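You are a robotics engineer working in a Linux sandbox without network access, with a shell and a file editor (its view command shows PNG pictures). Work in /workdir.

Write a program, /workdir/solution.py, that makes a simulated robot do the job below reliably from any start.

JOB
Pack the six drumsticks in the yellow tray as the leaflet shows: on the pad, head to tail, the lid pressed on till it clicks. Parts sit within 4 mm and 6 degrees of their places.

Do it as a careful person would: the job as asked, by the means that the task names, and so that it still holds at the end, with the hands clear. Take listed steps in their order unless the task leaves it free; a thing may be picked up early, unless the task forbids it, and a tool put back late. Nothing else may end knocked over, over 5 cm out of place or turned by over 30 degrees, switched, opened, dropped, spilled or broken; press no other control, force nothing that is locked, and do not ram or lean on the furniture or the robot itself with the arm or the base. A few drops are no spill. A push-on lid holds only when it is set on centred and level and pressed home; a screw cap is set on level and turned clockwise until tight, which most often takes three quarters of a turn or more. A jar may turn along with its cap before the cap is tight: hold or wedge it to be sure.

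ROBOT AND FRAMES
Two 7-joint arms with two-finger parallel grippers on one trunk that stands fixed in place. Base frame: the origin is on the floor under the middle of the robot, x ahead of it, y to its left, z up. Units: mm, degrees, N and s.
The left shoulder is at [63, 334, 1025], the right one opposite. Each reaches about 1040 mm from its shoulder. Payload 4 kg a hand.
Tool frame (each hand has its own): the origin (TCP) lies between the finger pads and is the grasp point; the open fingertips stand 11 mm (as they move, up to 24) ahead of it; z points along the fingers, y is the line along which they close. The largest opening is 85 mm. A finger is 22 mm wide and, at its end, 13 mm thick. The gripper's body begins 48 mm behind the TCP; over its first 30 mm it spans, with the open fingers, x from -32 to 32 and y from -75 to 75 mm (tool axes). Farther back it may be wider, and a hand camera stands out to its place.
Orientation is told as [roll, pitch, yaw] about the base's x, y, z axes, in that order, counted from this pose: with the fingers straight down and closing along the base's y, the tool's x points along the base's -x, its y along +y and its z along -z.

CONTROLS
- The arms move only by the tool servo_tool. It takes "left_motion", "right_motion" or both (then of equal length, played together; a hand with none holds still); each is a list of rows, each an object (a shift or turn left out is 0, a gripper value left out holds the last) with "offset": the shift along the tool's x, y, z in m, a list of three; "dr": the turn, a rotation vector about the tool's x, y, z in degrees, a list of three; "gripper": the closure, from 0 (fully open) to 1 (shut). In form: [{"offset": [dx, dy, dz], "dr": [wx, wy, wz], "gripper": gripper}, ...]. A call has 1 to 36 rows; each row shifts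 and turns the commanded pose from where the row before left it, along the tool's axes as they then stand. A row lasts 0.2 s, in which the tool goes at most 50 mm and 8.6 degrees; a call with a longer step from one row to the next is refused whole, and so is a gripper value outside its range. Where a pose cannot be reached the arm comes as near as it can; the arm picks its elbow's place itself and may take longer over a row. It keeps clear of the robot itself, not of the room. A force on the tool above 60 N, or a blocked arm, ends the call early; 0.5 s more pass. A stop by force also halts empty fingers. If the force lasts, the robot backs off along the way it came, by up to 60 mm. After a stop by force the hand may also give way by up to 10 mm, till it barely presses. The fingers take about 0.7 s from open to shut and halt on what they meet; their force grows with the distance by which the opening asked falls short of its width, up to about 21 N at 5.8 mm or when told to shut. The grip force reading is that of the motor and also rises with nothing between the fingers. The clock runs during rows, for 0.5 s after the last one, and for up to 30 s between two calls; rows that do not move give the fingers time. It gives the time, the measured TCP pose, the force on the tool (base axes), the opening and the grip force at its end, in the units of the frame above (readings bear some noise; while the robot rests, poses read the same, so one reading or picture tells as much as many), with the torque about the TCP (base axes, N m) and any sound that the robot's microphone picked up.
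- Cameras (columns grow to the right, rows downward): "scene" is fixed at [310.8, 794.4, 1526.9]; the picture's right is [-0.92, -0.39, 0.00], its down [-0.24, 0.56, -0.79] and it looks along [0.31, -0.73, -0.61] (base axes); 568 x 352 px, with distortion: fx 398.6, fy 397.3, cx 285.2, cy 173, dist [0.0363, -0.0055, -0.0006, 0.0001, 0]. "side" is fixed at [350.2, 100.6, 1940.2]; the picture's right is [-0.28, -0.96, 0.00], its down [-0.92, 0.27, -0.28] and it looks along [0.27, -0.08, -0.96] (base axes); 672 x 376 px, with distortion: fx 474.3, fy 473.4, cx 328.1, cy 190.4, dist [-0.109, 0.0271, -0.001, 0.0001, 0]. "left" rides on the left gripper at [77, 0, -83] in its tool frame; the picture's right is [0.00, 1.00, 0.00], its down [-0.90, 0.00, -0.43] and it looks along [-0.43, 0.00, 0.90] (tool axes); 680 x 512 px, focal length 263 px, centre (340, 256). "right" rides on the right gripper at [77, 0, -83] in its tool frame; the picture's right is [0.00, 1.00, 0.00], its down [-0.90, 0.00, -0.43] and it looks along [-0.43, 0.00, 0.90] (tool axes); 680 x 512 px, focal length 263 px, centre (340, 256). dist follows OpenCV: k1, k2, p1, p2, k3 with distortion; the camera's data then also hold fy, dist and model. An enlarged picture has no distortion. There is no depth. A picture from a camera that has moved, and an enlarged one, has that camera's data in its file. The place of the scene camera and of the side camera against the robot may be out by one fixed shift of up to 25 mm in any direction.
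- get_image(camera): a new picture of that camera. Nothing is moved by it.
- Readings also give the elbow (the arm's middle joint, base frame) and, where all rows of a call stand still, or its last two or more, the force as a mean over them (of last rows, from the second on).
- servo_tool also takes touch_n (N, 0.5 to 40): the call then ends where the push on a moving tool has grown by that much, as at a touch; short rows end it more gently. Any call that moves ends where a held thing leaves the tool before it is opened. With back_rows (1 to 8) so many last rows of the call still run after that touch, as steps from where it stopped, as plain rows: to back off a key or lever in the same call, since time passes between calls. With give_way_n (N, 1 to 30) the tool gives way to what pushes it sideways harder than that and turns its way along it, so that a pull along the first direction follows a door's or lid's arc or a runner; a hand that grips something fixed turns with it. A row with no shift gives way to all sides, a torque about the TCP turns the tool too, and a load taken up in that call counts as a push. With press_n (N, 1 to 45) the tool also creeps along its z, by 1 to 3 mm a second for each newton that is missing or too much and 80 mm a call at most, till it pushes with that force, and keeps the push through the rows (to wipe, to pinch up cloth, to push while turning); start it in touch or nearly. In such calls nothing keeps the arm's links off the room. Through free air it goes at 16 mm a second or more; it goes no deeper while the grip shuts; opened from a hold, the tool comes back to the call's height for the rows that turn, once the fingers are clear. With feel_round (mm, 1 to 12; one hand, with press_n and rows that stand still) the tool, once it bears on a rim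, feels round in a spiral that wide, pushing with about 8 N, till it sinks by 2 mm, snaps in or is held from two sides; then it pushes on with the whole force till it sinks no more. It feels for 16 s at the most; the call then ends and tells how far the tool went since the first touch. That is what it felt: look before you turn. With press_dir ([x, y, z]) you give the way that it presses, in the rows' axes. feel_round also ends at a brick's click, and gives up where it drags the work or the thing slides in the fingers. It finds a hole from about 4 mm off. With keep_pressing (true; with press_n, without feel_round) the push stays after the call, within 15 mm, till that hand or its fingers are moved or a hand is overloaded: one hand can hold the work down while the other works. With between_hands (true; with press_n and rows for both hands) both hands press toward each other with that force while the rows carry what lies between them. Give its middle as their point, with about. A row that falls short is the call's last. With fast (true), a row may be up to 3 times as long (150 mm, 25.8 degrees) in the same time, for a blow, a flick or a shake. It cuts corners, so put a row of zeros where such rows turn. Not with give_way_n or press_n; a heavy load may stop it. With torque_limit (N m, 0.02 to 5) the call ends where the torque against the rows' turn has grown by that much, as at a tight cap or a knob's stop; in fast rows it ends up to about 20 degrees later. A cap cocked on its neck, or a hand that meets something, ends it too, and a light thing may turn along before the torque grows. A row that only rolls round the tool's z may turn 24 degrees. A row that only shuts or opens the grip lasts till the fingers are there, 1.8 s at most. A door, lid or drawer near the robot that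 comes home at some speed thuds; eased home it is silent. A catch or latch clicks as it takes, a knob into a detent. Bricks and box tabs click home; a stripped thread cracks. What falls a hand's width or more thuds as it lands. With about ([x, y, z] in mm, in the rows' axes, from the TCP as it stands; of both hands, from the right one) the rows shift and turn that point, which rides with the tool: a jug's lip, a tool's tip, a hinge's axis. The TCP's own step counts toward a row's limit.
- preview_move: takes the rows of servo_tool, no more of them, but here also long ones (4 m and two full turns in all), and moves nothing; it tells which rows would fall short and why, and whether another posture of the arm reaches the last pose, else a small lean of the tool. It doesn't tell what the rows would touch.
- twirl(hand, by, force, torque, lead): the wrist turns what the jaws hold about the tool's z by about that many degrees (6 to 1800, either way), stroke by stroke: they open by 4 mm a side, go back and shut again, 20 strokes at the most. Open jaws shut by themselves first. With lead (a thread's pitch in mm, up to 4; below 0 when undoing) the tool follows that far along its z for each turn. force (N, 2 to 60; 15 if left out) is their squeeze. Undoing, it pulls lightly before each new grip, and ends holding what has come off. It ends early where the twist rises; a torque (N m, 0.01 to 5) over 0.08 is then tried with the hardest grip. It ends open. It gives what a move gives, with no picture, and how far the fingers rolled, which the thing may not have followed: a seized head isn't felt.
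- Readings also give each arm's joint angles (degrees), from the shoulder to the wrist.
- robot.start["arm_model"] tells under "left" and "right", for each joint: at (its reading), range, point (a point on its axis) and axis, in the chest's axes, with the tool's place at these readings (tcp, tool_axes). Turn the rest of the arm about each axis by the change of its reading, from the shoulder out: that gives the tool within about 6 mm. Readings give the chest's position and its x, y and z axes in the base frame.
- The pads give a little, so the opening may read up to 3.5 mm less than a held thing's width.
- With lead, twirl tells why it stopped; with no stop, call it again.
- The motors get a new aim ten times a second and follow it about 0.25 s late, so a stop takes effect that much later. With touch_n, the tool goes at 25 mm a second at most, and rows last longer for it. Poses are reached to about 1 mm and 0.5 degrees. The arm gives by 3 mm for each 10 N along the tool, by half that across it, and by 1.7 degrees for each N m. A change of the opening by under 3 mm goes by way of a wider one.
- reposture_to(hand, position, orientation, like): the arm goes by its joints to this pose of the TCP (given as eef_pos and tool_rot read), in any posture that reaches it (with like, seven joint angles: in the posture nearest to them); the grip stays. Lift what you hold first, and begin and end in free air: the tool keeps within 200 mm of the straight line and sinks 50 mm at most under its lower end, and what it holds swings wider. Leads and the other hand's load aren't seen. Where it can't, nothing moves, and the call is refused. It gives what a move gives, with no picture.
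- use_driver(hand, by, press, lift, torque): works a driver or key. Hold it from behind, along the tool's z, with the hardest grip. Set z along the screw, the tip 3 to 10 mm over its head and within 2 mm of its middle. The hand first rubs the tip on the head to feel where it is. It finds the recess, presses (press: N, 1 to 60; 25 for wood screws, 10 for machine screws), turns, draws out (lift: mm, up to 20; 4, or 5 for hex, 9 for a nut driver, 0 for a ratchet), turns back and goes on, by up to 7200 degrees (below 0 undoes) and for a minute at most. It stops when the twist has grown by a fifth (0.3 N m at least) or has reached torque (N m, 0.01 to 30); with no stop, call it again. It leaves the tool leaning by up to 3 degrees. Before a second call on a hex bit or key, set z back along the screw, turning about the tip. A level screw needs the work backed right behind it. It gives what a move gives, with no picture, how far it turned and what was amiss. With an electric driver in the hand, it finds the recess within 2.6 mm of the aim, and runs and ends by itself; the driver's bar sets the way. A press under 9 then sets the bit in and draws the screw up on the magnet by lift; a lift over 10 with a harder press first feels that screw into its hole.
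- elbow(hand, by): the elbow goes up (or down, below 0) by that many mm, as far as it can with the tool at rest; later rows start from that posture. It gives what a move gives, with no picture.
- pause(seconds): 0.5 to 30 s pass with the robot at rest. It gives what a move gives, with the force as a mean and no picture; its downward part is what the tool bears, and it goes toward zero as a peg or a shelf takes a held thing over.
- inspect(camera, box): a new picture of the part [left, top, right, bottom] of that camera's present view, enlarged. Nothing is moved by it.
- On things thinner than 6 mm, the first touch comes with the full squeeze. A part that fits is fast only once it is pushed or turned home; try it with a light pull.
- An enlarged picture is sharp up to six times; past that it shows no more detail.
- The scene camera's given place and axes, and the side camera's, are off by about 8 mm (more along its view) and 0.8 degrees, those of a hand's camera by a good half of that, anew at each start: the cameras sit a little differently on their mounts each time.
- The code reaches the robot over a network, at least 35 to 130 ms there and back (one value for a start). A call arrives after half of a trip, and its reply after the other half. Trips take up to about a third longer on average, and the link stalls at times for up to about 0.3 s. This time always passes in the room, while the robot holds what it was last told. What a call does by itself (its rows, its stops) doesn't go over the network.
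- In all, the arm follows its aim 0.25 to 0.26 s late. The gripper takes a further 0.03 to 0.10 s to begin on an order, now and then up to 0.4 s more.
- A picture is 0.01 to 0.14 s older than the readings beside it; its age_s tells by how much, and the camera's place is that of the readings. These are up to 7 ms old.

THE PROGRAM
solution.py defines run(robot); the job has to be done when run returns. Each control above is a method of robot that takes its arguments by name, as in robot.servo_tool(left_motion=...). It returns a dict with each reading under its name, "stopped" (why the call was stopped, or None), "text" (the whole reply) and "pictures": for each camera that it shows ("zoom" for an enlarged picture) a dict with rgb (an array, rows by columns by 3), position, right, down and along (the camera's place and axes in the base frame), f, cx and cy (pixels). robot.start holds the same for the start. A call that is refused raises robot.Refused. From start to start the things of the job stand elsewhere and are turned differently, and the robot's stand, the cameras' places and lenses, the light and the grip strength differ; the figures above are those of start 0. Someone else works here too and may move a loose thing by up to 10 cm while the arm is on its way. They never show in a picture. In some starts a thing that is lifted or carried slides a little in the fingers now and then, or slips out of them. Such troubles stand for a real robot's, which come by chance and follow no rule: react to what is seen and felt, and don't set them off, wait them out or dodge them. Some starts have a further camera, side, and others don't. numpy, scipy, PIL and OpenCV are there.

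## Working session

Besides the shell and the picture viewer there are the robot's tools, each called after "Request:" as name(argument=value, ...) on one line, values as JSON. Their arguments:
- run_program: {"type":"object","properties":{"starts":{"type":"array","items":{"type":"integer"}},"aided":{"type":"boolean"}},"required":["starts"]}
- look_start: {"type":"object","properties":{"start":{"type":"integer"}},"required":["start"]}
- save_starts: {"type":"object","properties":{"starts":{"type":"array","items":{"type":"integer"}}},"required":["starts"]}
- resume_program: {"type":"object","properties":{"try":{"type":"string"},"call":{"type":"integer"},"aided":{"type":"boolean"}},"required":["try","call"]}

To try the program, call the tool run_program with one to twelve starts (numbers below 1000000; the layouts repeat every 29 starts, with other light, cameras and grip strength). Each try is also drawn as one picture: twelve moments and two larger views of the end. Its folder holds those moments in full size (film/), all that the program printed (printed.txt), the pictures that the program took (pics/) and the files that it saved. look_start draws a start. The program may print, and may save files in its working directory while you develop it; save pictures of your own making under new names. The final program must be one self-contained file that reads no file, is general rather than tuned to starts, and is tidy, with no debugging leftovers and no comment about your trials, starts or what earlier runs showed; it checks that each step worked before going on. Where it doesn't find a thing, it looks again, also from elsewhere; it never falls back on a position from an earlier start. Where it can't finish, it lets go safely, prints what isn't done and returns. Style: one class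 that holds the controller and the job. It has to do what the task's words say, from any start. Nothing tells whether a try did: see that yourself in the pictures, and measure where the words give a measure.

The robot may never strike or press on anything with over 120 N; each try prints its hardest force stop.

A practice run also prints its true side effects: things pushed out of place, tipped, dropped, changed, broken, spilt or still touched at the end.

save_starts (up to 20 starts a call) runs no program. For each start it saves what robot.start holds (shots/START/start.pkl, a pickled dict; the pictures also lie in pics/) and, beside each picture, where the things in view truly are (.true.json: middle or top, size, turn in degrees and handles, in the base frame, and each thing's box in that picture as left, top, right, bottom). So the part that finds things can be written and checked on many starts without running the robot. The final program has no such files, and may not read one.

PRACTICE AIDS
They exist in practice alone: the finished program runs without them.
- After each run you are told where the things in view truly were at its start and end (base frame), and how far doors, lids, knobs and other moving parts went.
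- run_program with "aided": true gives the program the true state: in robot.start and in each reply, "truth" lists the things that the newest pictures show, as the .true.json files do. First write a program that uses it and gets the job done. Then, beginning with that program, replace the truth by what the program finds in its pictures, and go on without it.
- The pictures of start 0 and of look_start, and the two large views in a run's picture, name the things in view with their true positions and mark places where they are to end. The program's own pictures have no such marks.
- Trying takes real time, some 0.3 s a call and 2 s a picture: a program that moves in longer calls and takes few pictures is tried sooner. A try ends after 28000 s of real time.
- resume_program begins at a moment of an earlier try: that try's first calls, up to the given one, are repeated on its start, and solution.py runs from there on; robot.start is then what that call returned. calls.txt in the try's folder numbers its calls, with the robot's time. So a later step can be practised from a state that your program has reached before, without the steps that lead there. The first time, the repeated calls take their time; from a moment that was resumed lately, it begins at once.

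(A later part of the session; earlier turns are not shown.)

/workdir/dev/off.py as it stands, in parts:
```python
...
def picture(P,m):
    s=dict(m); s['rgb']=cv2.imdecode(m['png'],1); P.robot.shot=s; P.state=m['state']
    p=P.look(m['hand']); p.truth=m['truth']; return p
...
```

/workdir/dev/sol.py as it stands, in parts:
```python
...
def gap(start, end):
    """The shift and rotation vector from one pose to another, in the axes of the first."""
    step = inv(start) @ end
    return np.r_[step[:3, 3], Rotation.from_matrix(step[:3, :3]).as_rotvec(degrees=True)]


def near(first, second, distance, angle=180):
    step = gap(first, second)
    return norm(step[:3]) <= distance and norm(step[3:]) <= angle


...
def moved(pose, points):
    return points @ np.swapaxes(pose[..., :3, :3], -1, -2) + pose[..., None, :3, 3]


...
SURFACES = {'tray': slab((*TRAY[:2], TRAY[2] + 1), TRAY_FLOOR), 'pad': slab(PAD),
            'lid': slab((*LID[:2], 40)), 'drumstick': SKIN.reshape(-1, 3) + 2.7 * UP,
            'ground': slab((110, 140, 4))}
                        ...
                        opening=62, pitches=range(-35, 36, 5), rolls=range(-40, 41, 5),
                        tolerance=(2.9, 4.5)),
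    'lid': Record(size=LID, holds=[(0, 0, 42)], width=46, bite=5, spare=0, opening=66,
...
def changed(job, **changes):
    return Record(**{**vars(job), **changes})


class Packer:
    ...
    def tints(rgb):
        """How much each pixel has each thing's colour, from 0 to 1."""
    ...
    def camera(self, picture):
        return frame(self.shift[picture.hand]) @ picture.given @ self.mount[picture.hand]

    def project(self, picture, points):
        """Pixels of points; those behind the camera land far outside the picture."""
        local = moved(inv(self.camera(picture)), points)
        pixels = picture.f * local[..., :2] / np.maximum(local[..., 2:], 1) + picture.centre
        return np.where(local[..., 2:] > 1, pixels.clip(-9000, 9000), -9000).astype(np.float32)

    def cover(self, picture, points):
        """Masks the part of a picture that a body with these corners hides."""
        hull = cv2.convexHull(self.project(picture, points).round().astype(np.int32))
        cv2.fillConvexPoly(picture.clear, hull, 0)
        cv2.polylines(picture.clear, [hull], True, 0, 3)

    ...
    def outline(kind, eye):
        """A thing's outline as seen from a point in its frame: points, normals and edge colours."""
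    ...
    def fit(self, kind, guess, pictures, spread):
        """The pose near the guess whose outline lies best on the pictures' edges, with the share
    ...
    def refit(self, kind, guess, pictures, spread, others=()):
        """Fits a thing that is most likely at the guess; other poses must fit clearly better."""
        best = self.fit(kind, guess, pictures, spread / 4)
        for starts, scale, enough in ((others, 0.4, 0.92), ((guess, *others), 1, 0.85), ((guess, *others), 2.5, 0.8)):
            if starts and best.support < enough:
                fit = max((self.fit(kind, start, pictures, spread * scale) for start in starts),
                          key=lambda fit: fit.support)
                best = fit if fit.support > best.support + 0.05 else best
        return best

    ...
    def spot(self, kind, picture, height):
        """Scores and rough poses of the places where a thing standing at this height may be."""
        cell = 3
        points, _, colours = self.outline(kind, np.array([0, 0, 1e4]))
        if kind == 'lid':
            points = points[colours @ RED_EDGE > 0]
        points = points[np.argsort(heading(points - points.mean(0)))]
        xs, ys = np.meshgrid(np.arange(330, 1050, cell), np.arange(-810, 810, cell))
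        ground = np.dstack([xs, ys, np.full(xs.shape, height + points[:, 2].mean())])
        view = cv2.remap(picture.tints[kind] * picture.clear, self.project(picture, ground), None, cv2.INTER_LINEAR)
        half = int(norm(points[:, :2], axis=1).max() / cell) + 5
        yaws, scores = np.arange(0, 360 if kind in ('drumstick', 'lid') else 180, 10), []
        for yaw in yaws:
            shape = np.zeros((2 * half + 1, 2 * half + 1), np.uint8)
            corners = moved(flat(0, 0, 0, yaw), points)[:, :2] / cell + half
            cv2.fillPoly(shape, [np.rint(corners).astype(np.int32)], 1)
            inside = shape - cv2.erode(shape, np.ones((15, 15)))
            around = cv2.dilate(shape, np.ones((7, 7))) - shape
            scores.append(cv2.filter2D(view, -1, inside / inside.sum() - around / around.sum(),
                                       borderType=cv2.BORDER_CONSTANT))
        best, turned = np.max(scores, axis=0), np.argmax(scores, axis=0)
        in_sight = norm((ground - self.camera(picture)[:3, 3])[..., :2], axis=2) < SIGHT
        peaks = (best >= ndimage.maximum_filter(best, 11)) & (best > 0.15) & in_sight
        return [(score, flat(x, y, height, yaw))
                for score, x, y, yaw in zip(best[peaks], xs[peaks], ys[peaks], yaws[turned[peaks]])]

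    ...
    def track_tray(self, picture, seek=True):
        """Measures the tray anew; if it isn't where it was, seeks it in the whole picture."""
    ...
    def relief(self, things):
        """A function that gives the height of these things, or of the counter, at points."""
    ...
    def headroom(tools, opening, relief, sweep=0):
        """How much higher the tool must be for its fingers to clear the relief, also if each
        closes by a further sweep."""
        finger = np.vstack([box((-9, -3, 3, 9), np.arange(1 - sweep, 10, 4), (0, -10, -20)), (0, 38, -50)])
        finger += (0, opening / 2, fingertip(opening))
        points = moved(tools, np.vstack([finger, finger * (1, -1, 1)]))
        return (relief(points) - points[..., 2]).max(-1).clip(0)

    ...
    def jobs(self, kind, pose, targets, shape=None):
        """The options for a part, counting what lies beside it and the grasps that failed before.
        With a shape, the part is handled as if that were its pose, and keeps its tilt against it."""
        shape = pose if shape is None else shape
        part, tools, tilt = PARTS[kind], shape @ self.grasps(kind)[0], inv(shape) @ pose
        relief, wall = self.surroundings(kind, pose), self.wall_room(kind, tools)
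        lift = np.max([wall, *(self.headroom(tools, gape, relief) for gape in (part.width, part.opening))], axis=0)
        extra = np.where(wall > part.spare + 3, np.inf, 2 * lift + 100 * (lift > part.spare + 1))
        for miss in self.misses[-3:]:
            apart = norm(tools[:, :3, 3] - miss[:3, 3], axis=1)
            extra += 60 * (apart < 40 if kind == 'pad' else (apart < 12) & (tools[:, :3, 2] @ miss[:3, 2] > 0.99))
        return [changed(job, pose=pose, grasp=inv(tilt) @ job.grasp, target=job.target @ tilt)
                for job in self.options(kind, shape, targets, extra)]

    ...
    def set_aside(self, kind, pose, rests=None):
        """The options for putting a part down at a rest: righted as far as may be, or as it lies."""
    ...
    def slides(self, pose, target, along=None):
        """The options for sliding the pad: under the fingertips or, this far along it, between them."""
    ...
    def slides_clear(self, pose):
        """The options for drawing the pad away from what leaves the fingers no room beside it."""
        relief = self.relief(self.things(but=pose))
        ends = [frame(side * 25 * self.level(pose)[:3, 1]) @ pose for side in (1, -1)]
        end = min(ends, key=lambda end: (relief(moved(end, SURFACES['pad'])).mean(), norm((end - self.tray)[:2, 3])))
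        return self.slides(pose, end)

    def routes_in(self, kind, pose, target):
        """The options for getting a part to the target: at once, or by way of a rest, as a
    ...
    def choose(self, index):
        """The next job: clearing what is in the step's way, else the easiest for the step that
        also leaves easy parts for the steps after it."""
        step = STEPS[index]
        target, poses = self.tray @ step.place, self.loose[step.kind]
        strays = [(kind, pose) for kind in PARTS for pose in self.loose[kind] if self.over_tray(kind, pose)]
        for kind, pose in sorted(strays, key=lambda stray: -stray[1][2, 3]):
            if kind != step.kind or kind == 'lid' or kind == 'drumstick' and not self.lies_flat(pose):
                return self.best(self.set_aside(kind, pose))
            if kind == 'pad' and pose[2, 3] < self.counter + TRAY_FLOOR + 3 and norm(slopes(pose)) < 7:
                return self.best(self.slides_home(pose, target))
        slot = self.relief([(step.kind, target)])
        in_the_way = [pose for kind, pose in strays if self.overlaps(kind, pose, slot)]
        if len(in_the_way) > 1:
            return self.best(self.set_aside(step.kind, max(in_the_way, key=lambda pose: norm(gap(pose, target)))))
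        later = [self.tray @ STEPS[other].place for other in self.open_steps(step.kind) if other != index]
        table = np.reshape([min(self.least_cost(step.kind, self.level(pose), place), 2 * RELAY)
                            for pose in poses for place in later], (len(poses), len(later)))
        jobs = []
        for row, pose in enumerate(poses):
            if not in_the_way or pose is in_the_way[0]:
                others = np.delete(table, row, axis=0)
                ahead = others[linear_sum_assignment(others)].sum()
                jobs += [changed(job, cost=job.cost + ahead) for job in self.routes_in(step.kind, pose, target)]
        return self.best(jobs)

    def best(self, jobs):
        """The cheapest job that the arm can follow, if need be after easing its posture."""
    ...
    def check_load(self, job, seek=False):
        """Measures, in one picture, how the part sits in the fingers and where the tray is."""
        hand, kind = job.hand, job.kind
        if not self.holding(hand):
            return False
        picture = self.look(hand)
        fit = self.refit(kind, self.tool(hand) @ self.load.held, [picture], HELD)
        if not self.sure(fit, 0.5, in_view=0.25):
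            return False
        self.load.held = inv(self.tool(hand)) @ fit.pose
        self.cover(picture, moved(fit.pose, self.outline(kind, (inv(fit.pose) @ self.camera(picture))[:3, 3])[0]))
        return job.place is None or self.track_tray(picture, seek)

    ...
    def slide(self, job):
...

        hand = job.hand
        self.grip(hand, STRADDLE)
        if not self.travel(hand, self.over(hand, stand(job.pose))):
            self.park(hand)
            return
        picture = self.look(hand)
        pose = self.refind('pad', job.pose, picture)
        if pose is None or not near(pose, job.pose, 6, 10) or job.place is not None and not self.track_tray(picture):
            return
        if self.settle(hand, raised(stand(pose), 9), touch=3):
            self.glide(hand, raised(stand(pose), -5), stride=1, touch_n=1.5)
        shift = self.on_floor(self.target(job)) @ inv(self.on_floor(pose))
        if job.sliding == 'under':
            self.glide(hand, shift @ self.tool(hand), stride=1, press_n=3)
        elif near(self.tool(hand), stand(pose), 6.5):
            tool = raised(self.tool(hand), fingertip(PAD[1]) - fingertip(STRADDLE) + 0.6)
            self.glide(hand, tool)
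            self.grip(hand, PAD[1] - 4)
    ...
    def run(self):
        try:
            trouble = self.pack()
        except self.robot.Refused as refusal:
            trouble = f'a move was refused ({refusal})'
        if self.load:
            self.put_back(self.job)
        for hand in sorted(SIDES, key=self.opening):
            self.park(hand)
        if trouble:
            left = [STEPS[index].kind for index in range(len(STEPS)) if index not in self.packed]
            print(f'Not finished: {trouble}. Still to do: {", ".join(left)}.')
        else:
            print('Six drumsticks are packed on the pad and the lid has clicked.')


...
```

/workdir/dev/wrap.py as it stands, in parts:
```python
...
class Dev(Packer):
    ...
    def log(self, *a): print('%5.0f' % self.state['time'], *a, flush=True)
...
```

View /workdir/view/leaf_raw.png

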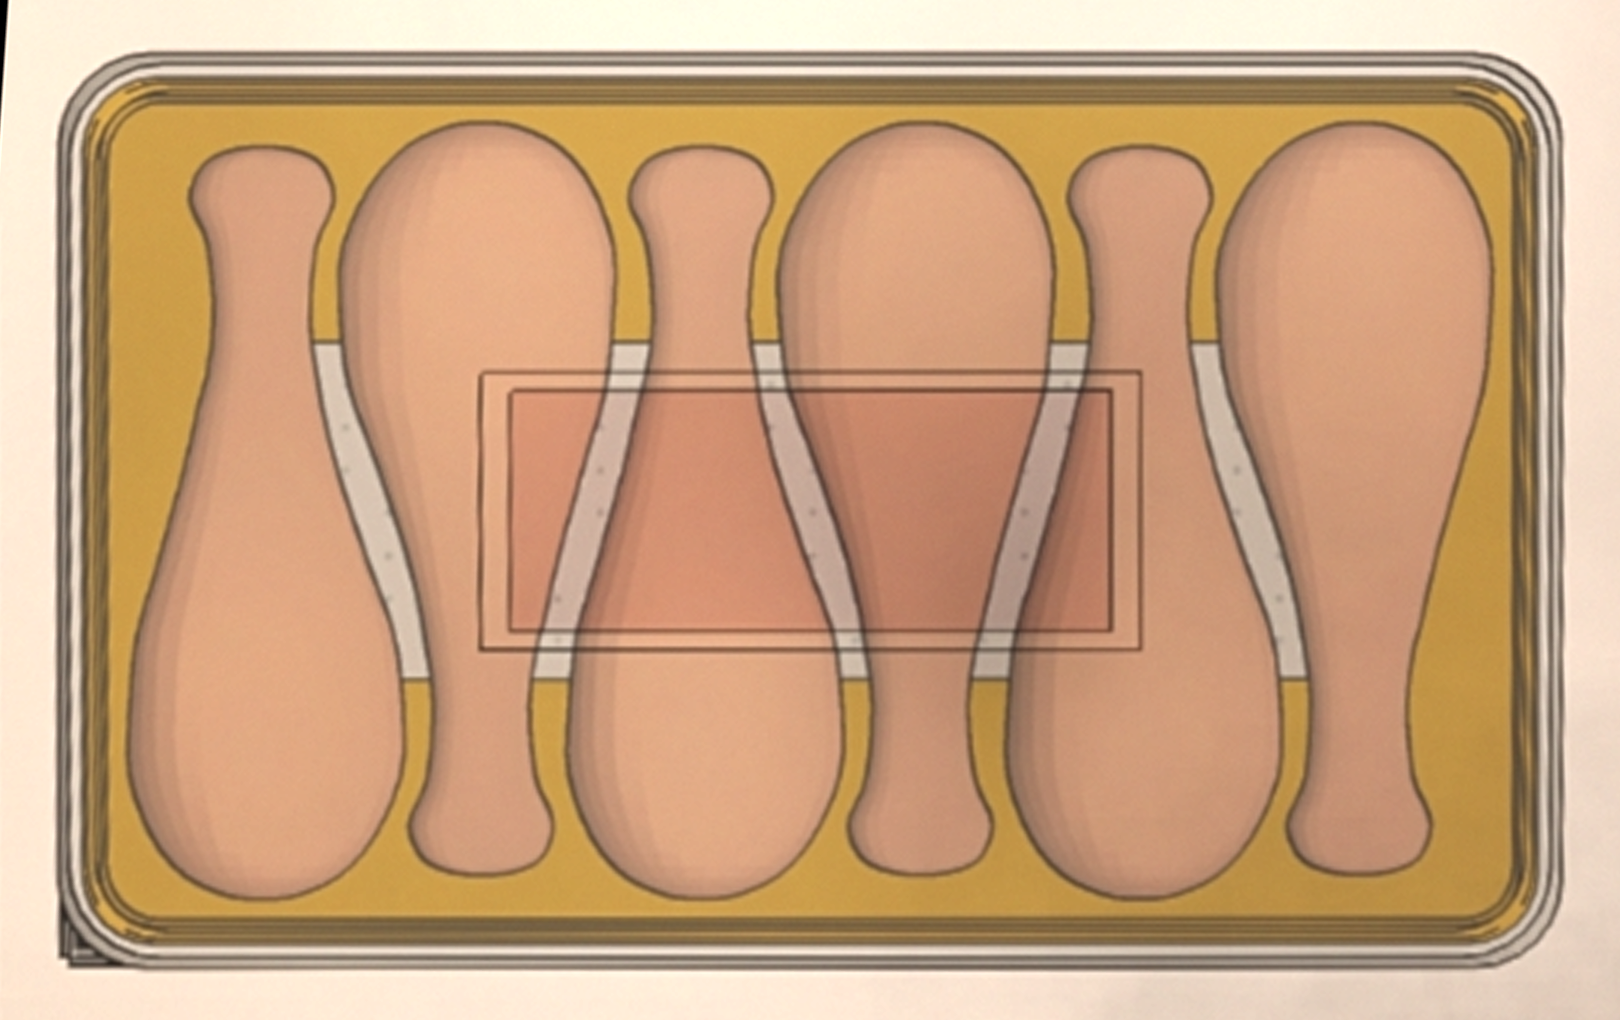

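View /workdir/runs/035_start1003/film.png

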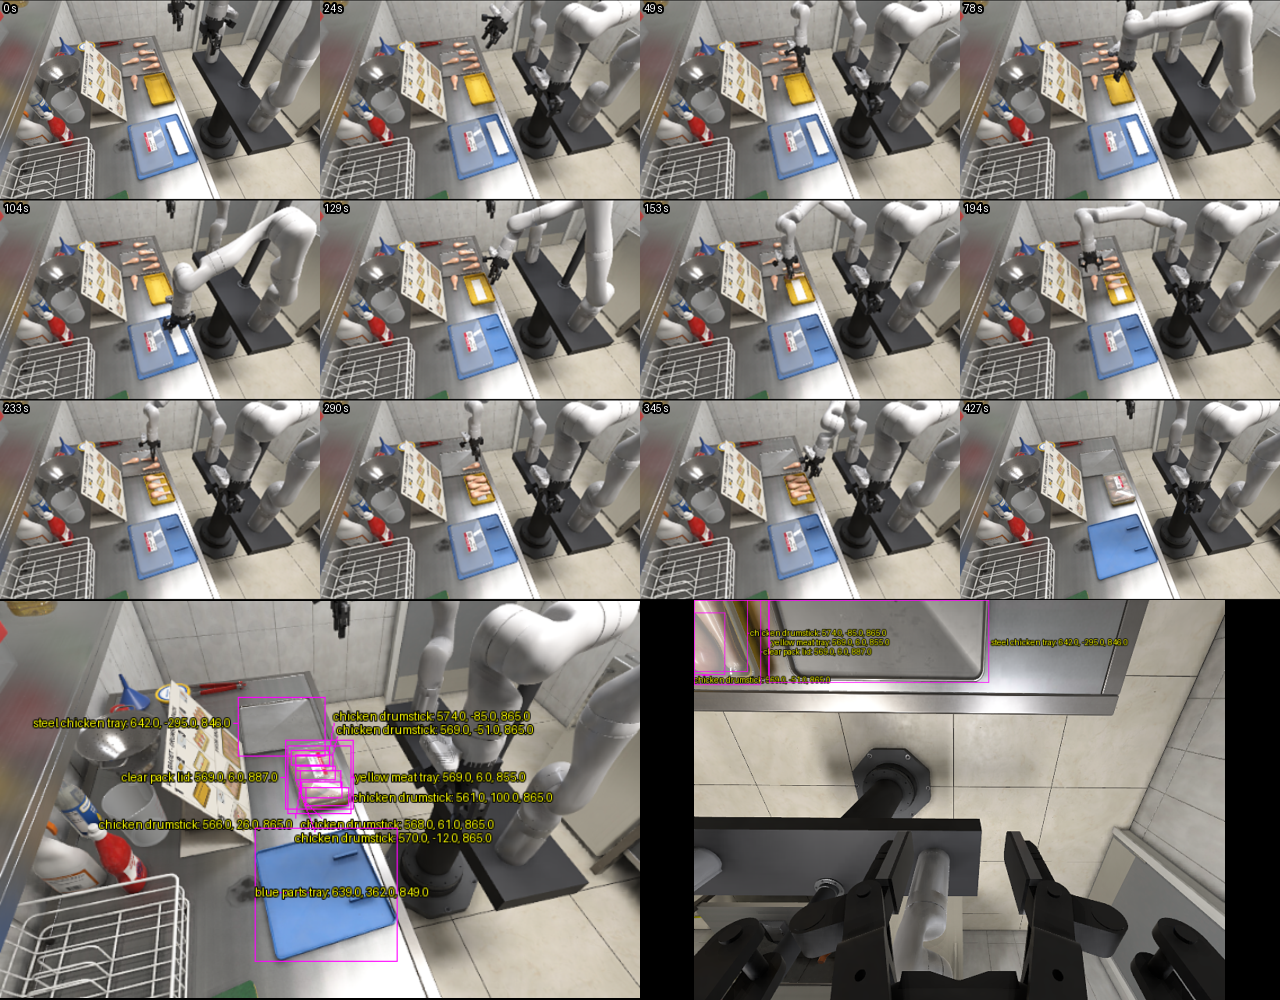

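```bash
cd /workdir/dev && cat > t56.py <<'E'
import glob,re,sys,numpy as np
np.set_printoptions(precision=2,suppress=True,linewidth=170)
M=[];N=[]
for f in sorted(sum([glob.glob('/workdir/runs/%s_*/log.txt'%a) for a in sys.argv[1:]],[])):
    L=[l for l in open(f).read().split('\n') if ' review #' in l and '[0, 1, 2, 3, 4, 5, 6]' in l]
    if not L: continue
    m=np.array([x.split() for x in re.findall(r'\(([^)]*)\)',L[-1])],float)[-6:]
    if m.shape==(6,6): M.append(m); N.append(f.split('/')[3])
M=np.array(M); print(len(M))
d3=np.linalg.norm(M[...,1:4],axis=2); d2=np.hypot(M[...,1]-0.6,M[...,2])
for t in (2.0,2.2,2.4,2.5,2.6,2.9): print(t,'3d parts %.3f runs %.2f'%((d3>t).mean(),(d3>t).any(1).mean()),'| level about true place parts %.3f runs %.2f'%((d2>t).mean(),(d2>t).any(1).mean()))
print('mean',M[...,1:].mean(0).T); print('std',M[...,1:].std(0).T); print('yaw max',np.abs(M[...,5]).max())
E
python t56.py 024 025 026 027 028 029 030 031 032 035
```

```text
28
2.0 3d parts 0.244 runs 0.79 | level about true place parts 0.137 runs 0.64
2.2 3d parts 0.196 runs 0.71 | level about true place parts 0.071 runs 0.43
2.4 3d parts 0.125 runs 0.57 | level about true place parts 0.065 runs 0.39
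2.5 3d parts 0.095 runs 0.50 | level about true place parts 0.054 runs 0.32
2.6 3d parts 0.054 runs 0.32 | level about true place parts 0.048 runs 0.29
2.9 3d parts 0.006 runs 0.04 | level about true place parts 0.012 runs 0.07
mean [[ 0.84  0.54  0.89 -0.15  0.16  0.15]
 [-0.25 -0.11 -0.04 -0.35 -0.53 -0.31]
 [ 0.77  0.62  0.62  0.48  0.42  0.54]
 [ 0.05  0.01 -0.02 -0.    0.03  0.05]
 [ 0.2   0.29 -0.14  0.29  0.11 -0.01]]
std [[0.82 1.1  0.73 0.82 1.04 1.08]
 [0.56 0.92 0.95 1.04 1.08 1.02]
 [0.41 0.3  0.26 0.27 0.3  0.36]
 [0.06 0.03 0.04 0.05 0.05 0.05]
 [0.36 0.7  0.8  0.49 0.51 0.3 ]]
yaw max 3.9
```

```bash
cd /workdir/dev && cp sol.py sol_v4.py && python - <<'E'
s=open('sol.py').read()
def rep(a,b):
    global s
    assert s.count(a)==1,(s.count(a),a)
    s=s.replace(a,b)
rep("tolerance=(2.9, 4.5))","tolerance=(2.8, 3.5))")
rep("""        for starts, scale, enough in ((others, 0.4, 0.92), ((guess, *others), 1, 0.85), ((guess, *others), 2.5, 0.8)):
""","""        everything = (guess, *others)
        for starts, scale, enough in ((others, 0.4, 0.92), (everything, 1, 0.85), (everything, 2.5, 0.8)):
""")
rep("""        view = cv2.remap(picture.tints[kind] * picture.clear, self.project(picture, ground), None, cv2.INTER_LINEAR)
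""","""        tint = picture.tints[kind] * picture.clear
        view = cv2.remap(tint, self.project(picture, ground), None, cv2.INTER_LINEAR)
""")
rep("""        lift = np.max([wall, *(self.headroom(tools, gape, relief) for gape in (part.width, part.opening))], axis=0)
""","""        beside = [self.headroom(tools, opening, relief) for opening in (part.width, part.opening)]
        lift = np.max([wall, *beside], axis=0)
""")
rep("""            extra += 60 * (apart < 40 if kind == 'pad' else (apart < 12) & (tools[:, :3, 2] @ miss[:3, 2] > 0.99))
""","""            parallel = tools[:, :3, 2] @ miss[:3, 2] > 0.99
            extra += 60 * (apart < 40 if kind == 'pad' else (apart < 12) & parallel)
""")
rep("""        end = min(ends, key=lambda end: (relief(moved(end, SURFACES['pad'])).mean(), norm((end - self.tray)[:2, 3])))
        return self.slides(pose, end)
""","""        clearest = min(ends, key=lambda end: (relief(moved(end, SURFACES['pad'])).mean(),
                                              norm((end - self.tray)[:2, 3])))
        return self.slides(pose, clearest)
""")
rep("""            return self.best(self.set_aside(step.kind, max(in_the_way, key=lambda pose: norm(gap(pose, target)))))
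""","""            farthest = max(in_the_way, key=lambda pose: norm(gap(pose, target)))
            return self.best(self.set_aside(step.kind, farthest))
""")
rep("""                jobs += [changed(job, cost=job.cost + ahead) for job in self.routes_in(step.kind, pose, target)]
""","""                routes = self.routes_in(step.kind, pose, target)
                jobs += [changed(job, cost=job.cost + ahead) for job in routes]
""")
rep("""        self.cover(picture, moved(fit.pose, self.outline(kind, (inv(fit.pose) @ self.camera(picture))[:3, 3])[0]))
""","""        eye = (inv(fit.pose) @ self.camera(picture))[:3, 3]
        self.cover(picture, moved(fit.pose, self.outline(kind, eye)[0]))
""")
rep("""        if pose is None or not near(pose, job.pose, 6, 10) or job.place is not None and not self.track_tray(picture):
            return
""","""        if pose is None or not near(pose, job.pose, 6, 10):
            return
        if job.place is not None and not self.track_tray(picture):
            return
""")
rep("""        except self.robot.Refused as refusal:
            trouble = f'a move was refused ({refusal})'
""","""        except self.robot.Refused as refusal:
            trouble = f'a move was refused ({refusal})'
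        except (ValueError, cv2.error) as error:
            trouble = f'a measurement failed ({error})'
""")
open('sol.py','w').write(s)
E
awk 'length>110{print FILENAME": "FNR": "length}' sol.py; python -m pyflakes sol.py 2>&1 | head; python -c "import sol"; cp sol.py ../solution.py
```

```text
python3.13: No module named pyflakes
```

Request:
run_program(starts=[1012,1013,1014,1015,1016,1017,1018,1019,1020,1021,1022,1023])

```text
start 1012: the program ran to its end; ended at 377 s after 269 calls; force stops 0; side effects: none; picture: runs/036_start1012/film.png
truly, at the start (base frame, mm): yellow meat tray middle [667.0, 170.0, 855.0], turned 152.0 degrees; white soaker pad middle [607.0, 475.0, 859.0], turned -90.0 degrees; chicken drumstick middle [626.0, -57.0, 862.0], turned 7.0 degrees; chicken drumstick middle [624.0, -145.0, 862.0], turned -12.0 degrees; chicken drumstick middle [628.0, -232.0, 862.0], turned 176.0 degrees; chicken drumstick middle [760.0, -59.0, 862.0], turned -174.0 degrees; chicken drumstick middle [758.0, -147.0, 862.0], turned 9.0 degrees; chicken drumstick middle [759.0, -234.0, 862.0], turned -6.0 degrees; clear pack lid middle [742.0, 475.0, 867.0], turned -90.0 degrees
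truly, at the end (base frame, mm): yellow meat tray middle [668.0, 169.0, 855.0], turned 152.0 degrees; white soaker pad middle [668.0, 169.0, 845.0], turned -29.0 degrees; chicken drumstick middle [684.0, 162.0, 865.0], turned -119.0 degrees; chicken drumstick middle [716.0, 142.0, 865.0], turned 61.0 degrees; chicken drumstick middle [748.0, 128.0, 865.0], turned -119.0 degrees; chicken drumstick middle [623.0, 197.0, 865.0], turned -119.0 degrees; chicken drumstick middle [587.0, 210.0, 865.0], turned 61.0 degrees; chicken drumstick middle [651.0, 175.0, 865.0], turned 61.0 degrees; clear pack lid middle [668.0, 169.0, 887.0], turned 151.0 degrees; blue parts tray middle [692.0, 475.0, 849.0], turned -90.0 degrees
Six drumsticks are packed on the pad and the lid has clicked.

start 1013: the program ran to its end; ended at 444 s after 307 calls; force stops 0; side effects: none; picture: runs/036_start1013/film.png
truly, at the start (base frame, mm): yellow meat tray middle [608.0, 53.0, 855.0], turned -4.0 degrees; white soaker pad middle [552.0, 344.0, 859.0], turned -91.0 degrees; chicken drumstick middle [576.0, -207.0, 862.0], turned 7.0 degrees; chicken drumstick middle [574.0, -295.0, 862.0], turned -12.0 degrees; chicken drumstick middle [591.0, -512.0, 858.0], turned -144.0 degrees; chicken drumstick middle [710.0, -209.0, 862.0], turned -174.0 degrees; chicken drumstick middle [708.0, -297.0, 862.0], turned 9.0 degrees; chicken drumstick middle [709.0, -384.0, 862.0], turned -6.0 degrees; clear pack lid middle [687.0, 342.0, 867.0], turned -91.0 degrees; steel chicken tray middle [642.0, -295.0, 846.0], turned -90.0 degrees
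truly, at the end (base frame, mm): yellow meat tray middle [611.0, 52.0, 855.0], turned -4.0 degrees; white soaker pad middle [612.0, 52.0, 845.0], turned -4.0 degrees; chicken drumstick middle [703.0, 47.0, 865.0], turned -94.0 degrees; chicken drumstick middle [665.0, 45.0, 865.0], turned 86.0 degrees; chicken drumstick middle [556.0, 56.0, 865.0], turned -94.0 degrees; chicken drumstick middle [630.0, 50.0, 865.0], turned -94.0 degrees; chicken drumstick middle [518.0, 57.0, 865.0], turned 86.0 degrees; chicken drumstick middle [592.0, 49.0, 865.0], turned 85.0 degrees; clear pack lid middle [611.0, 52.0, 887.0], turned -4.0 degrees; blue parts tray middle [637.0, 343.0, 849.0], turned -91.0 degrees; steel chicken tray middle [642.0, -295.0, 846.0], turned -90.0 degrees
Six drumsticks are packed on the pad and the lid has clicked.

start 1014: the program ran to its end; ended at 459 s after 327 calls; force stops 0; side effects: none; picture: runs/036_start1014/film.png
truly, at the start (base frame, mm): yellow meat tray middle [687.0, 142.0, 855.0], turned -179.0 degrees; white soaker pad middle [607.0, 375.0, 859.0], turned -90.0 degrees; chicken drumstick middle [626.0, -157.0, 862.0], turned 7.0 degrees; chicken drumstick middle [624.0, -245.0, 862.0], turned -12.0 degrees; chicken drumstick middle [628.0, -332.0, 862.0], turned 176.0 degrees; chicken drumstick middle [760.0, -159.0, 862.0], turned -174.0 degrees; chicken drumstick middle [725.0, 8.0, 858.0], turned -178.0 degrees; chicken drumstick middle [692.0, -462.0, 858.0], turned -2.0 degrees; clear pack lid middle [742.0, 375.0, 867.0], turned -90.0 degrees; steel chicken tray middle [692.0, -245.0, 846.0], turned -90.0 degrees
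truly, at the end (base frame, mm): yellow meat tray middle [690.0, 141.0, 855.0], turned -179.0 degrees; white soaker pad middle [691.0, 141.0, 845.0], turned -179.0 degrees; chicken drumstick middle [708.0, 145.0, 865.0], turned -89.0 degrees; chicken drumstick middle [780.0, 146.0, 865.0], turned -88.0 degrees; chicken drumstick middle [598.0, 137.0, 865.0], turned 91.0 degrees; chicken drumstick middle [637.0, 142.0, 865.0], turned -89.0 degrees; chicken drumstick middle [745.0, 140.0, 865.0], turned 91.0 degrees; chicken drumstick middle [672.0, 138.0, 865.0], turned 91.0 degrees; clear pack lid middle [690.0, 141.0, 887.0], turned -179.0 degrees; blue parts tray middle [692.0, 375.0, 849.0], turned -90.0 degrees; steel chicken tray middle [692.0, -245.0, 846.0], turned -90.0 degrees
truly, parts that move: bucket handle turns from 93 (shut) to -93 (open) degrees: 93 at the start, 93 to 93 on the way, 93 at the end
Six drumsticks are packed on the pad and the lid has clicked.

start 1015: the program ran to its end; ended at 373 s after 258 calls; force stops 0; side effects: none; picture: runs/036_start1015/film.png
truly, at the start (base frame, mm): yellow meat tray middle [617.0, 26.0, 855.0], turned -38.0 degrees; white soaker pad middle [554.0, 358.0, 859.0], turned -88.0 degrees; chicken drumstick middle [576.0, -207.0, 862.0], turned 7.0 degrees; chicken drumstick middle [574.0, -295.0, 862.0], turned -12.0 degrees; chicken drumstick middle [578.0, -382.0, 862.0], turned 176.0 degrees; chicken drumstick middle [710.0, -209.0, 862.0], turned -174.0 degrees; chicken drumstick middle [708.0, -297.0, 862.0], turned 9.0 degrees; chicken drumstick middle [709.0, -384.0, 862.0], turned -6.0 degrees; clear pack lid middle [689.0, 363.0, 867.0], turned -88.0 degrees
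truly, at the end (base frame, mm): yellow meat tray middle [617.0, 26.0, 855.0], turned -38.0 degrees; white soaker pad middle [617.0, 26.0, 845.0], turned -38.0 degrees; chicken drumstick middle [601.0, 35.0, 865.0], turned 52.0 degrees; chicken drumstick middle [575.0, 62.0, 865.0], turned -128.0 degrees; chicken drumstick middle [631.0, 17.0, 865.0], turned -128.0 degrees; chicken drumstick middle [690.0, -29.0, 865.0], turned -129.0 degrees; chicken drumstick middle [658.0, -10.0, 865.0], turned 51.0 degrees; chicken drumstick middle [543.0, 81.0, 865.0], turned 51.0 degrees; clear pack lid middle [617.0, 26.0, 887.0], turned 142.0 degrees; blue parts tray middle [639.0, 361.0, 849.0], turned -88.0 degrees; steel chicken tray middle [642.0, -295.0, 846.0], turned -90.0 degrees
Six drumsticks are packed on the pad and the lid has clicked.

start 1016: the program ran to its end; ended at 355 s after 244 calls; force stops 0; side effects: none; picture: runs/036_start1016/film.png
truly, at the start (base frame, mm): yellow meat tray middle [630.0, 102.0, 855.0], turned 119.0 degrees; white soaker pad middle [557.0, 425.0, 859.0], turned -90.0 degrees; chicken drumstick middle [592.0, -414.0, 858.0], turned -33.0 degrees; chicken drumstick middle [574.0, -195.0, 862.0], turned -12.0 degrees; chicken drumstick middle [578.0, -282.0, 862.0], turned 176.0 degrees; chicken drumstick middle [710.0, -109.0, 862.0], turned -174.0 degrees; chicken drumstick middle [708.0, -197.0, 862.0], turned 9.0 degrees; chicken drumstick middle [709.0, -284.0, 862.0], turned -6.0 degrees; clear pack lid middle [692.0, 425.0, 867.0], turned -90.0 degrees; steel chicken tray middle [642.0, -195.0, 846.0], turned -90.0 degrees
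truly, at the end (base frame, mm): yellow meat tray middle [631.0, 101.0, 855.0], turned 120.0 degrees; white soaker pad middle [631.0, 100.0, 845.0], turned -60.0 degrees; chicken drumstick middle [583.0, 179.0, 865.0], turned 30.0 degrees; chicken drumstick middle [605.0, 149.0, 865.0], turned -150.0 degrees; chicken drumstick middle [677.0, 24.0, 865.0], turned -150.0 degrees; chicken drumstick middle [641.0, 86.0, 865.0], turned -150.0 degrees; chicken drumstick middle [657.0, 53.0, 865.0], turned 29.0 degrees; chicken drumstick middle [619.0, 115.0, 865.0], turned 30.0 degrees; clear pack lid middle [631.0, 101.0, 887.0], turned 120.0 degrees; blue parts tray middle [642.0, 425.0, 849.0], turned -90.0 degrees; steel chicken tray middle [642.0, -195.0, 846.0], turned -90.0 degrees
truly, parts that move: bucket handle turns from 93 (shut) to -93 (open) degrees: 93 at the start, 93 to 93 on the way, 93 at the end
Six drumsticks are packed on the pad and the lid has clicked.

start 1017: the program ran to its end; ended at 388 s after 261 calls; force stops 0; side effects: none; picture: runs/036_start1017/film.png
truly, at the start (base frame, mm): yellow meat tray middle [718.0, 96.0, 855.0], turned 85.0 degrees; white soaker pad middle [607.0, 375.0, 859.0], turned -90.0 degrees; chicken drumstick middle [626.0, -157.0, 862.0], turned 7.0 degrees; chicken drumstick middle [624.0, -245.0, 862.0], turned -12.0 degrees; chicken drumstick middle [628.0, -332.0, 862.0], turned 176.0 degrees; chicken drumstick middle [760.0, -159.0, 862.0], turned -174.0 degrees; chicken drumstick middle [758.0, -247.0, 862.0], turned 9.0 degrees; chicken drumstick middle [759.0, -423.0, 858.0], turned 15.0 degrees; clear pack lid middle [742.0, 375.0, 867.0], turned -90.0 degrees;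 blue parts tray middle [692.0, 375.0, 849.0], turned -90.0 degrees
truly, at the end (base frame, mm): yellow meat tray middle [719.0, 90.0, 855.0], turned 85.0 degrees; white soaker pad middle [718.0, 91.0, 845.0], turned -96.0 degrees; chicken drumstick middle [723.0, 181.0, 865.0], turned -5.0 degrees; chicken drumstick middle [718.0, 69.0, 865.0], turned 173.0 degrees; chicken drumstick middle [710.0, -1.0, 865.0], turned 174.0 degrees; chicken drumstick middle [725.0, 145.0, 865.0], turned 174.0 degrees; chicken drumstick middle [718.0, 109.0, 865.0], turned -6.0 degrees; chicken drumstick middle [712.0, 35.0, 865.0], turned -6.0 degrees; clear pack lid middle [719.0, 90.0, 887.0], turned -95.0 degrees; blue parts tray middle [692.0, 375.0, 849.0], turned -90.0 degrees; steel chicken tray middle [692.0, -245.0, 846.0], turned -90.0 degrees
Six drumsticks are packed on the pad and the lid has clicked.

start 1018: the program ran to its end; ended at 345 s after 249 calls; force stops 0; side effects: none; picture: runs/036_start1018/film.png
truly, at the start (base frame, mm): yellow meat tray middle [631.0, 29.0, 855.0], turned 134.0 degrees; white soaker pad middle [557.0, 325.0, 859.0], turned -90.0 degrees; chicken drumstick middle [561.0, -279.0, 862.0], turned 135.0 degrees; chicken drumstick middle [543.0, -504.0, 858.0], turned -170.0 degrees; chicken drumstick middle [578.0, -382.0, 862.0], turned 176.0 degrees; chicken drumstick middle [710.0, -209.0, 862.0], turned -174.0 degrees; chicken drumstick middle [708.0, -297.0, 862.0], turned 9.0 degrees; chicken drumstick middle [709.0, -384.0, 862.0], turned -6.0 degrees; clear pack lid middle [692.0, 325.0, 867.0], turned -90.0 degrees; steel chicken tray middle [642.0, -295.0, 846.0], turned -90.0 degrees
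truly, at the end (base frame, mm): yellow meat tray middle [632.0, 28.0, 855.0], turned 134.0 degrees; white soaker pad middle [632.0, 28.0, 845.0], turned -46.0 degrees; chicken drumstick middle [566.0, 92.0, 865.0], turned 43.0 degrees; chicken drumstick middle [594.0, 68.0, 865.0], turned -137.0 degrees; chicken drumstick middle [646.0, 16.0, 865.0], turned -136.0 degrees; chicken drumstick middle [696.0, -37.0, 865.0], turned -136.0 degrees; chicken drumstick middle [668.0, -12.0, 865.0], turned 43.0 degrees; chicken drumstick middle [618.0, 39.0, 865.0], turned 43.0 degrees; clear pack lid middle [632.0, 28.0, 887.0], turned 134.0 degrees; blue parts tray middle [642.0, 325.0, 849.0], turned -90.0 degrees; steel chicken tray middle [642.0, -295.0, 846.0], turned -90.0 degrees
Six drumsticks are packed on the pad and the lid has clicked.

start 1019: the program ran to its end; ended at 348 s after 258 calls; force stops 0; side effects: none; picture: runs/036_start1019/film.png
truly, at the start (base frame, mm): yellow meat tray middle [573.0, -17.0, 855.0], turned -91.0 degrees; white soaker pad middle [553.0, 313.0, 859.0], turned -88.0 degrees; chicken drumstick middle [576.0, -207.0, 862.0], turned 7.0 degrees; chicken drumstick middle [574.0, -295.0, 862.0], turned -12.0 degrees; chicken drumstick middle [578.0, -382.0, 862.0], turned 176.0 degrees; chicken drumstick middle [710.0, -209.0, 862.0], turned -174.0 degrees; chicken drumstick middle [708.0, -297.0, 862.0], turned 9.0 degrees; chicken drumstick middle [709.0, -384.0, 862.0], turned -6.0 degrees; clear pack lid middle [687.0, 317.0, 867.0], turned -88.0 degrees; steel chicken tray middle [642.0, -295.0, 846.0], turned -90.0 degrees; blue parts tray middle [637.0, 316.0, 849.0], turned -88.0 degrees
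truly, at the end (base frame, mm): yellow meat tray middle [575.0, -18.0, 855.0], turned -91.0 degrees; white soaker pad middle [575.0, -18.0, 845.0], turned -92.0 degrees; chicken drumstick middle [571.0, -72.0, 865.0], turned -1.0 degrees; chicken drumstick middle [579.0, 37.0, 865.0], turned 179.0 degrees; chicken drumstick middle [575.0, -37.0, 865.0], turned 179.0 degrees; chicken drumstick middle [574.0, -109.0, 865.0], turned 179.0 degrees; chicken drumstick middle [574.0, 74.0, 865.0], turned -2.0 degrees; chicken drumstick middle [572.0, 1.0, 865.0], turned -1.0 degrees; clear pack lid middle [575.0, -18.0, 887.0], turned 89.0 degrees; blue parts tray middle [637.0, 316.0, 849.0], turned -88.0 degrees; steel chicken tray middle [642.0, -295.0, 846.0], turned -90.0 degrees
Six drumsticks are packed on the pad and the lid has clicked.

start 1020: the program ran to its end; ended at 370 s after 270 calls; force stops 0; side effects: none; picture: runs/036_start1020/film.png
truly, at the start (base frame, mm): yellow meat tray middle [576.0, 8.0, 855.0], turned 99.0 degrees; white soaker pad middle [557.0, 325.0, 859.0], turned -90.0 degrees; chicken drumstick middle [576.0, -207.0, 862.0], turned 7.0 degrees; chicken drumstick middle [574.0, -295.0, 862.0], turned -12.0 degrees; chicken drumstick middle [578.0, -382.0, 862.0], turned 176.0 degrees; chicken drumstick middle [710.0, -209.0, 862.0], turned -174.0 degrees; chicken drumstick middle [708.0, -297.0, 862.0], turned 9.0 degrees; chicken drumstick middle [709.0, -384.0, 862.0], turned -6.0 degrees; clear pack lid middle [692.0, 325.0, 867.0], turned -90.0 degrees; blue parts tray middle [642.0, 325.0, 849.0], turned -90.0 degrees; steel chicken tray middle [642.0, -295.0, 846.0], turned -90.0 degrees
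truly, at the end (base frame, mm): yellow meat tray middle [575.0, 9.0, 855.0], turned 99.0 degrees; white soaker pad middle [575.0, 9.0, 845.0], turned -81.0 degrees; chicken drumstick middle [569.0, 63.0, 865.0], turned -171.0 degrees; chicken drumstick middle [580.0, -45.0, 865.0], turned 9.0 degrees; chicken drumstick middle [591.0, -81.0, 865.0], turned -171.0 degrees; chicken drumstick middle [578.0, -8.0, 865.0], turned -171.0 degrees; chicken drumstick middle [569.0, 26.0, 865.0], turned 9.0 degrees; chicken drumstick middle [557.0, 99.0, 865.0], turned 9.0 degrees; clear pack lid middle [575.0, 9.0, 887.0], turned 99.0 degrees; blue parts tray middle [642.0, 325.0, 849.0], turned -90.0 degrees; steel chicken tray middle [642.0, -295.0, 846.0], turned -90.0 degrees
Six drumsticks are packed on the pad and the lid has clicked.

start 1021: the program ran to its end; ended at 399 s after 267 calls; force stops 0; side effects: none; picture: runs/036_start1021/film.png
truly, at the start (base frame, mm): yellow meat tray middle [591.0, 130.0, 855.0], turned 168.0 degrees; white soaker pad middle [557.0, 425.0, 859.0], turned -90.0 degrees; chicken drumstick middle [576.0, -107.0, 862.0], turned 7.0 degrees; chicken drumstick middle [574.0, -195.0, 862.0], turned -12.0 degrees; chicken drumstick middle [578.0, -282.0, 862.0], turned 176.0 degrees; chicken drumstick middle [711.0, -192.0, 862.0], turned -81.0 degrees; chicken drumstick middle [630.0, -15.0, 858.0], turned 173.0 degrees; chicken drumstick middle [596.0, -403.0, 858.0], turned -17.0 degrees; clear pack lid middle [692.0, 425.0, 867.0], turned -90.0 degrees; blue parts tray middle [642.0, 425.0, 849.0], turned -90.0 degrees; steel chicken tray middle [642.0, -195.0, 846.0], turned -90.0 degrees
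truly, at the end (base frame, mm): yellow meat tray middle [591.0, 133.0, 855.0], turned 168.0 degrees; white soaker pad middle [591.0, 132.0, 845.0], turned -12.0 degrees; chicken drumstick middle [609.0, 131.0, 865.0], turned -102.0 degrees; chicken drumstick middle [537.0, 146.0, 865.0], turned -102.0 degrees; chicken drumstick middle [573.0, 135.0, 865.0], turned 78.0 degrees; chicken drumstick middle [645.0, 122.0, 865.0], turned 78.0 degrees; chicken drumstick middle [681.0, 115.0, 865.0], turned -102.0 degrees; chicken drumstick middle [501.0, 150.0, 865.0], turned 78.0 degrees; clear pack lid middle [591.0, 133.0, 887.0], turned 168.0 degrees; blue parts tray middle [642.0, 425.0, 849.0], turned -90.0 degrees; steel chicken tray middle [642.0, -195.0, 846.0], turned -90.0 degrees
Six drumsticks are packed on the pad and the lid has clicked.

start 1022: the program ran to its end; ended at 361 s after 237 calls; force stops 0; side effects: none; picture: runs/036_start1022/film.png
truly, at the start (base frame, mm): yellow meat tray middle [596.0, 95.0, 855.0], turned -2.0 degrees; white soaker pad middle [557.0, 475.0, 859.0], turned -90.0 degrees; chicken drumstick middle [568.0, -109.0, 862.0], turned -55.0 degrees; chicken drumstick middle [558.0, -353.0, 858.0], turned 175.0 degrees; chicken drumstick middle [578.0, -232.0, 862.0], turned 176.0 degrees; chicken drumstick middle [710.0, -59.0, 862.0], turned -174.0 degrees; chicken drumstick middle [716.0, -161.0, 862.0], turned -5.0 degrees; chicken drumstick middle [709.0, -234.0, 862.0], turned -6.0 degrees; clear pack lid middle [692.0, 475.0, 867.0], turned -90.0 degrees; steel chicken tray middle [642.0, -145.0, 846.0], turned -90.0 degrees; blue parts tray middle [642.0, 475.0, 849.0], turned -90.0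 degrees
truly, at the end (base frame, mm): yellow meat tray middle [596.0, 95.0, 855.0], turned -2.0 degrees; white soaker pad middle [595.0, 94.0, 845.0], turned 179.0 degrees; chicken drumstick middle [688.0, 96.0, 865.0], turned -92.0 degrees; chicken drumstick middle [577.0, 94.0, 865.0], turned 88.0 degrees; chicken drumstick middle [541.0, 98.0, 865.0], turned -92.0 degrees; chicken drumstick middle [615.0, 95.0, 865.0], turned -92.0 degrees; chicken drumstick middle [651.0, 92.0, 865.0], turned 88.0 degrees; chicken drumstick middle [504.0, 94.0, 865.0], turned 88.0 degrees; clear pack lid middle [596.0, 95.0, 887.0], turned 178.0 degrees; blue parts tray middle [642.0, 475.0, 849.0], turned -90.0 degrees; steel chicken tray middle [642.0, -145.0, 846.0], turned -90.0 degrees
Six drumsticks are packed on the pad and the lid has clicked.

start 1023: the program ran to its end; ended at 420 s after 299 calls; force stops 0; side effects: none; picture: runs/036_start1023/film.png
truly, at the start (base frame, mm): yellow meat tray middle [656.0, 5.0, 855.0], turned 3.0 degrees; white soaker pad middle [607.0, 375.0, 859.0], turned -90.0 degrees; chicken drumstick middle [626.0, -157.0, 862.0], turned 7.0 degrees; chicken drumstick middle [624.0, -245.0, 862.0], turned -12.0 degrees; chicken drumstick middle [628.0, -332.0, 862.0], turned 176.0 degrees; chicken drumstick middle [760.0, -159.0, 862.0], turned -174.0 degrees; chicken drumstick middle [758.0, -247.0, 862.0], turned 9.0 degrees; chicken drumstick middle [759.0, -334.0, 862.0], turned -6.0 degrees; clear pack lid middle [742.0, 375.0, 867.0], turned -90.0 degrees; steel chicken tray middle [692.0, -245.0, 846.0], turned -90.0 degrees
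truly, at the end (base frame, mm): yellow meat tray middle [657.0, 4.0, 855.0], turned 3.0 degrees; white soaker pad middle [656.0, 4.0, 845.0], turned -177.0 degrees; chicken drumstick middle [748.0, 11.0, 865.0], turned -87.0 degrees; chicken drumstick middle [711.0, 4.0, 865.0], turned 93.0 degrees; chicken drumstick middle [567.0, -3.0, 865.0], turned 94.0 degrees; chicken drumstick middle [675.0, 5.0, 865.0], turned -88.0 degrees; chicken drumstick middle [638.0, 0.0, 865.0], turned 93.0 degrees; chicken drumstick middle [601.0, 5.0, 865.0], turned -86.0 degrees; clear pack lid middle [657.0, 4.0, 887.0], turned -177.0 degrees; blue parts tray middle [692.0, 375.0, 849.0], turned -90.0 degrees; steel chicken tray middle [692.0, -245.0, 846.0], turned -90.0 degrees
Six drumsticks are packed on the pad and the lid has clicked.
```

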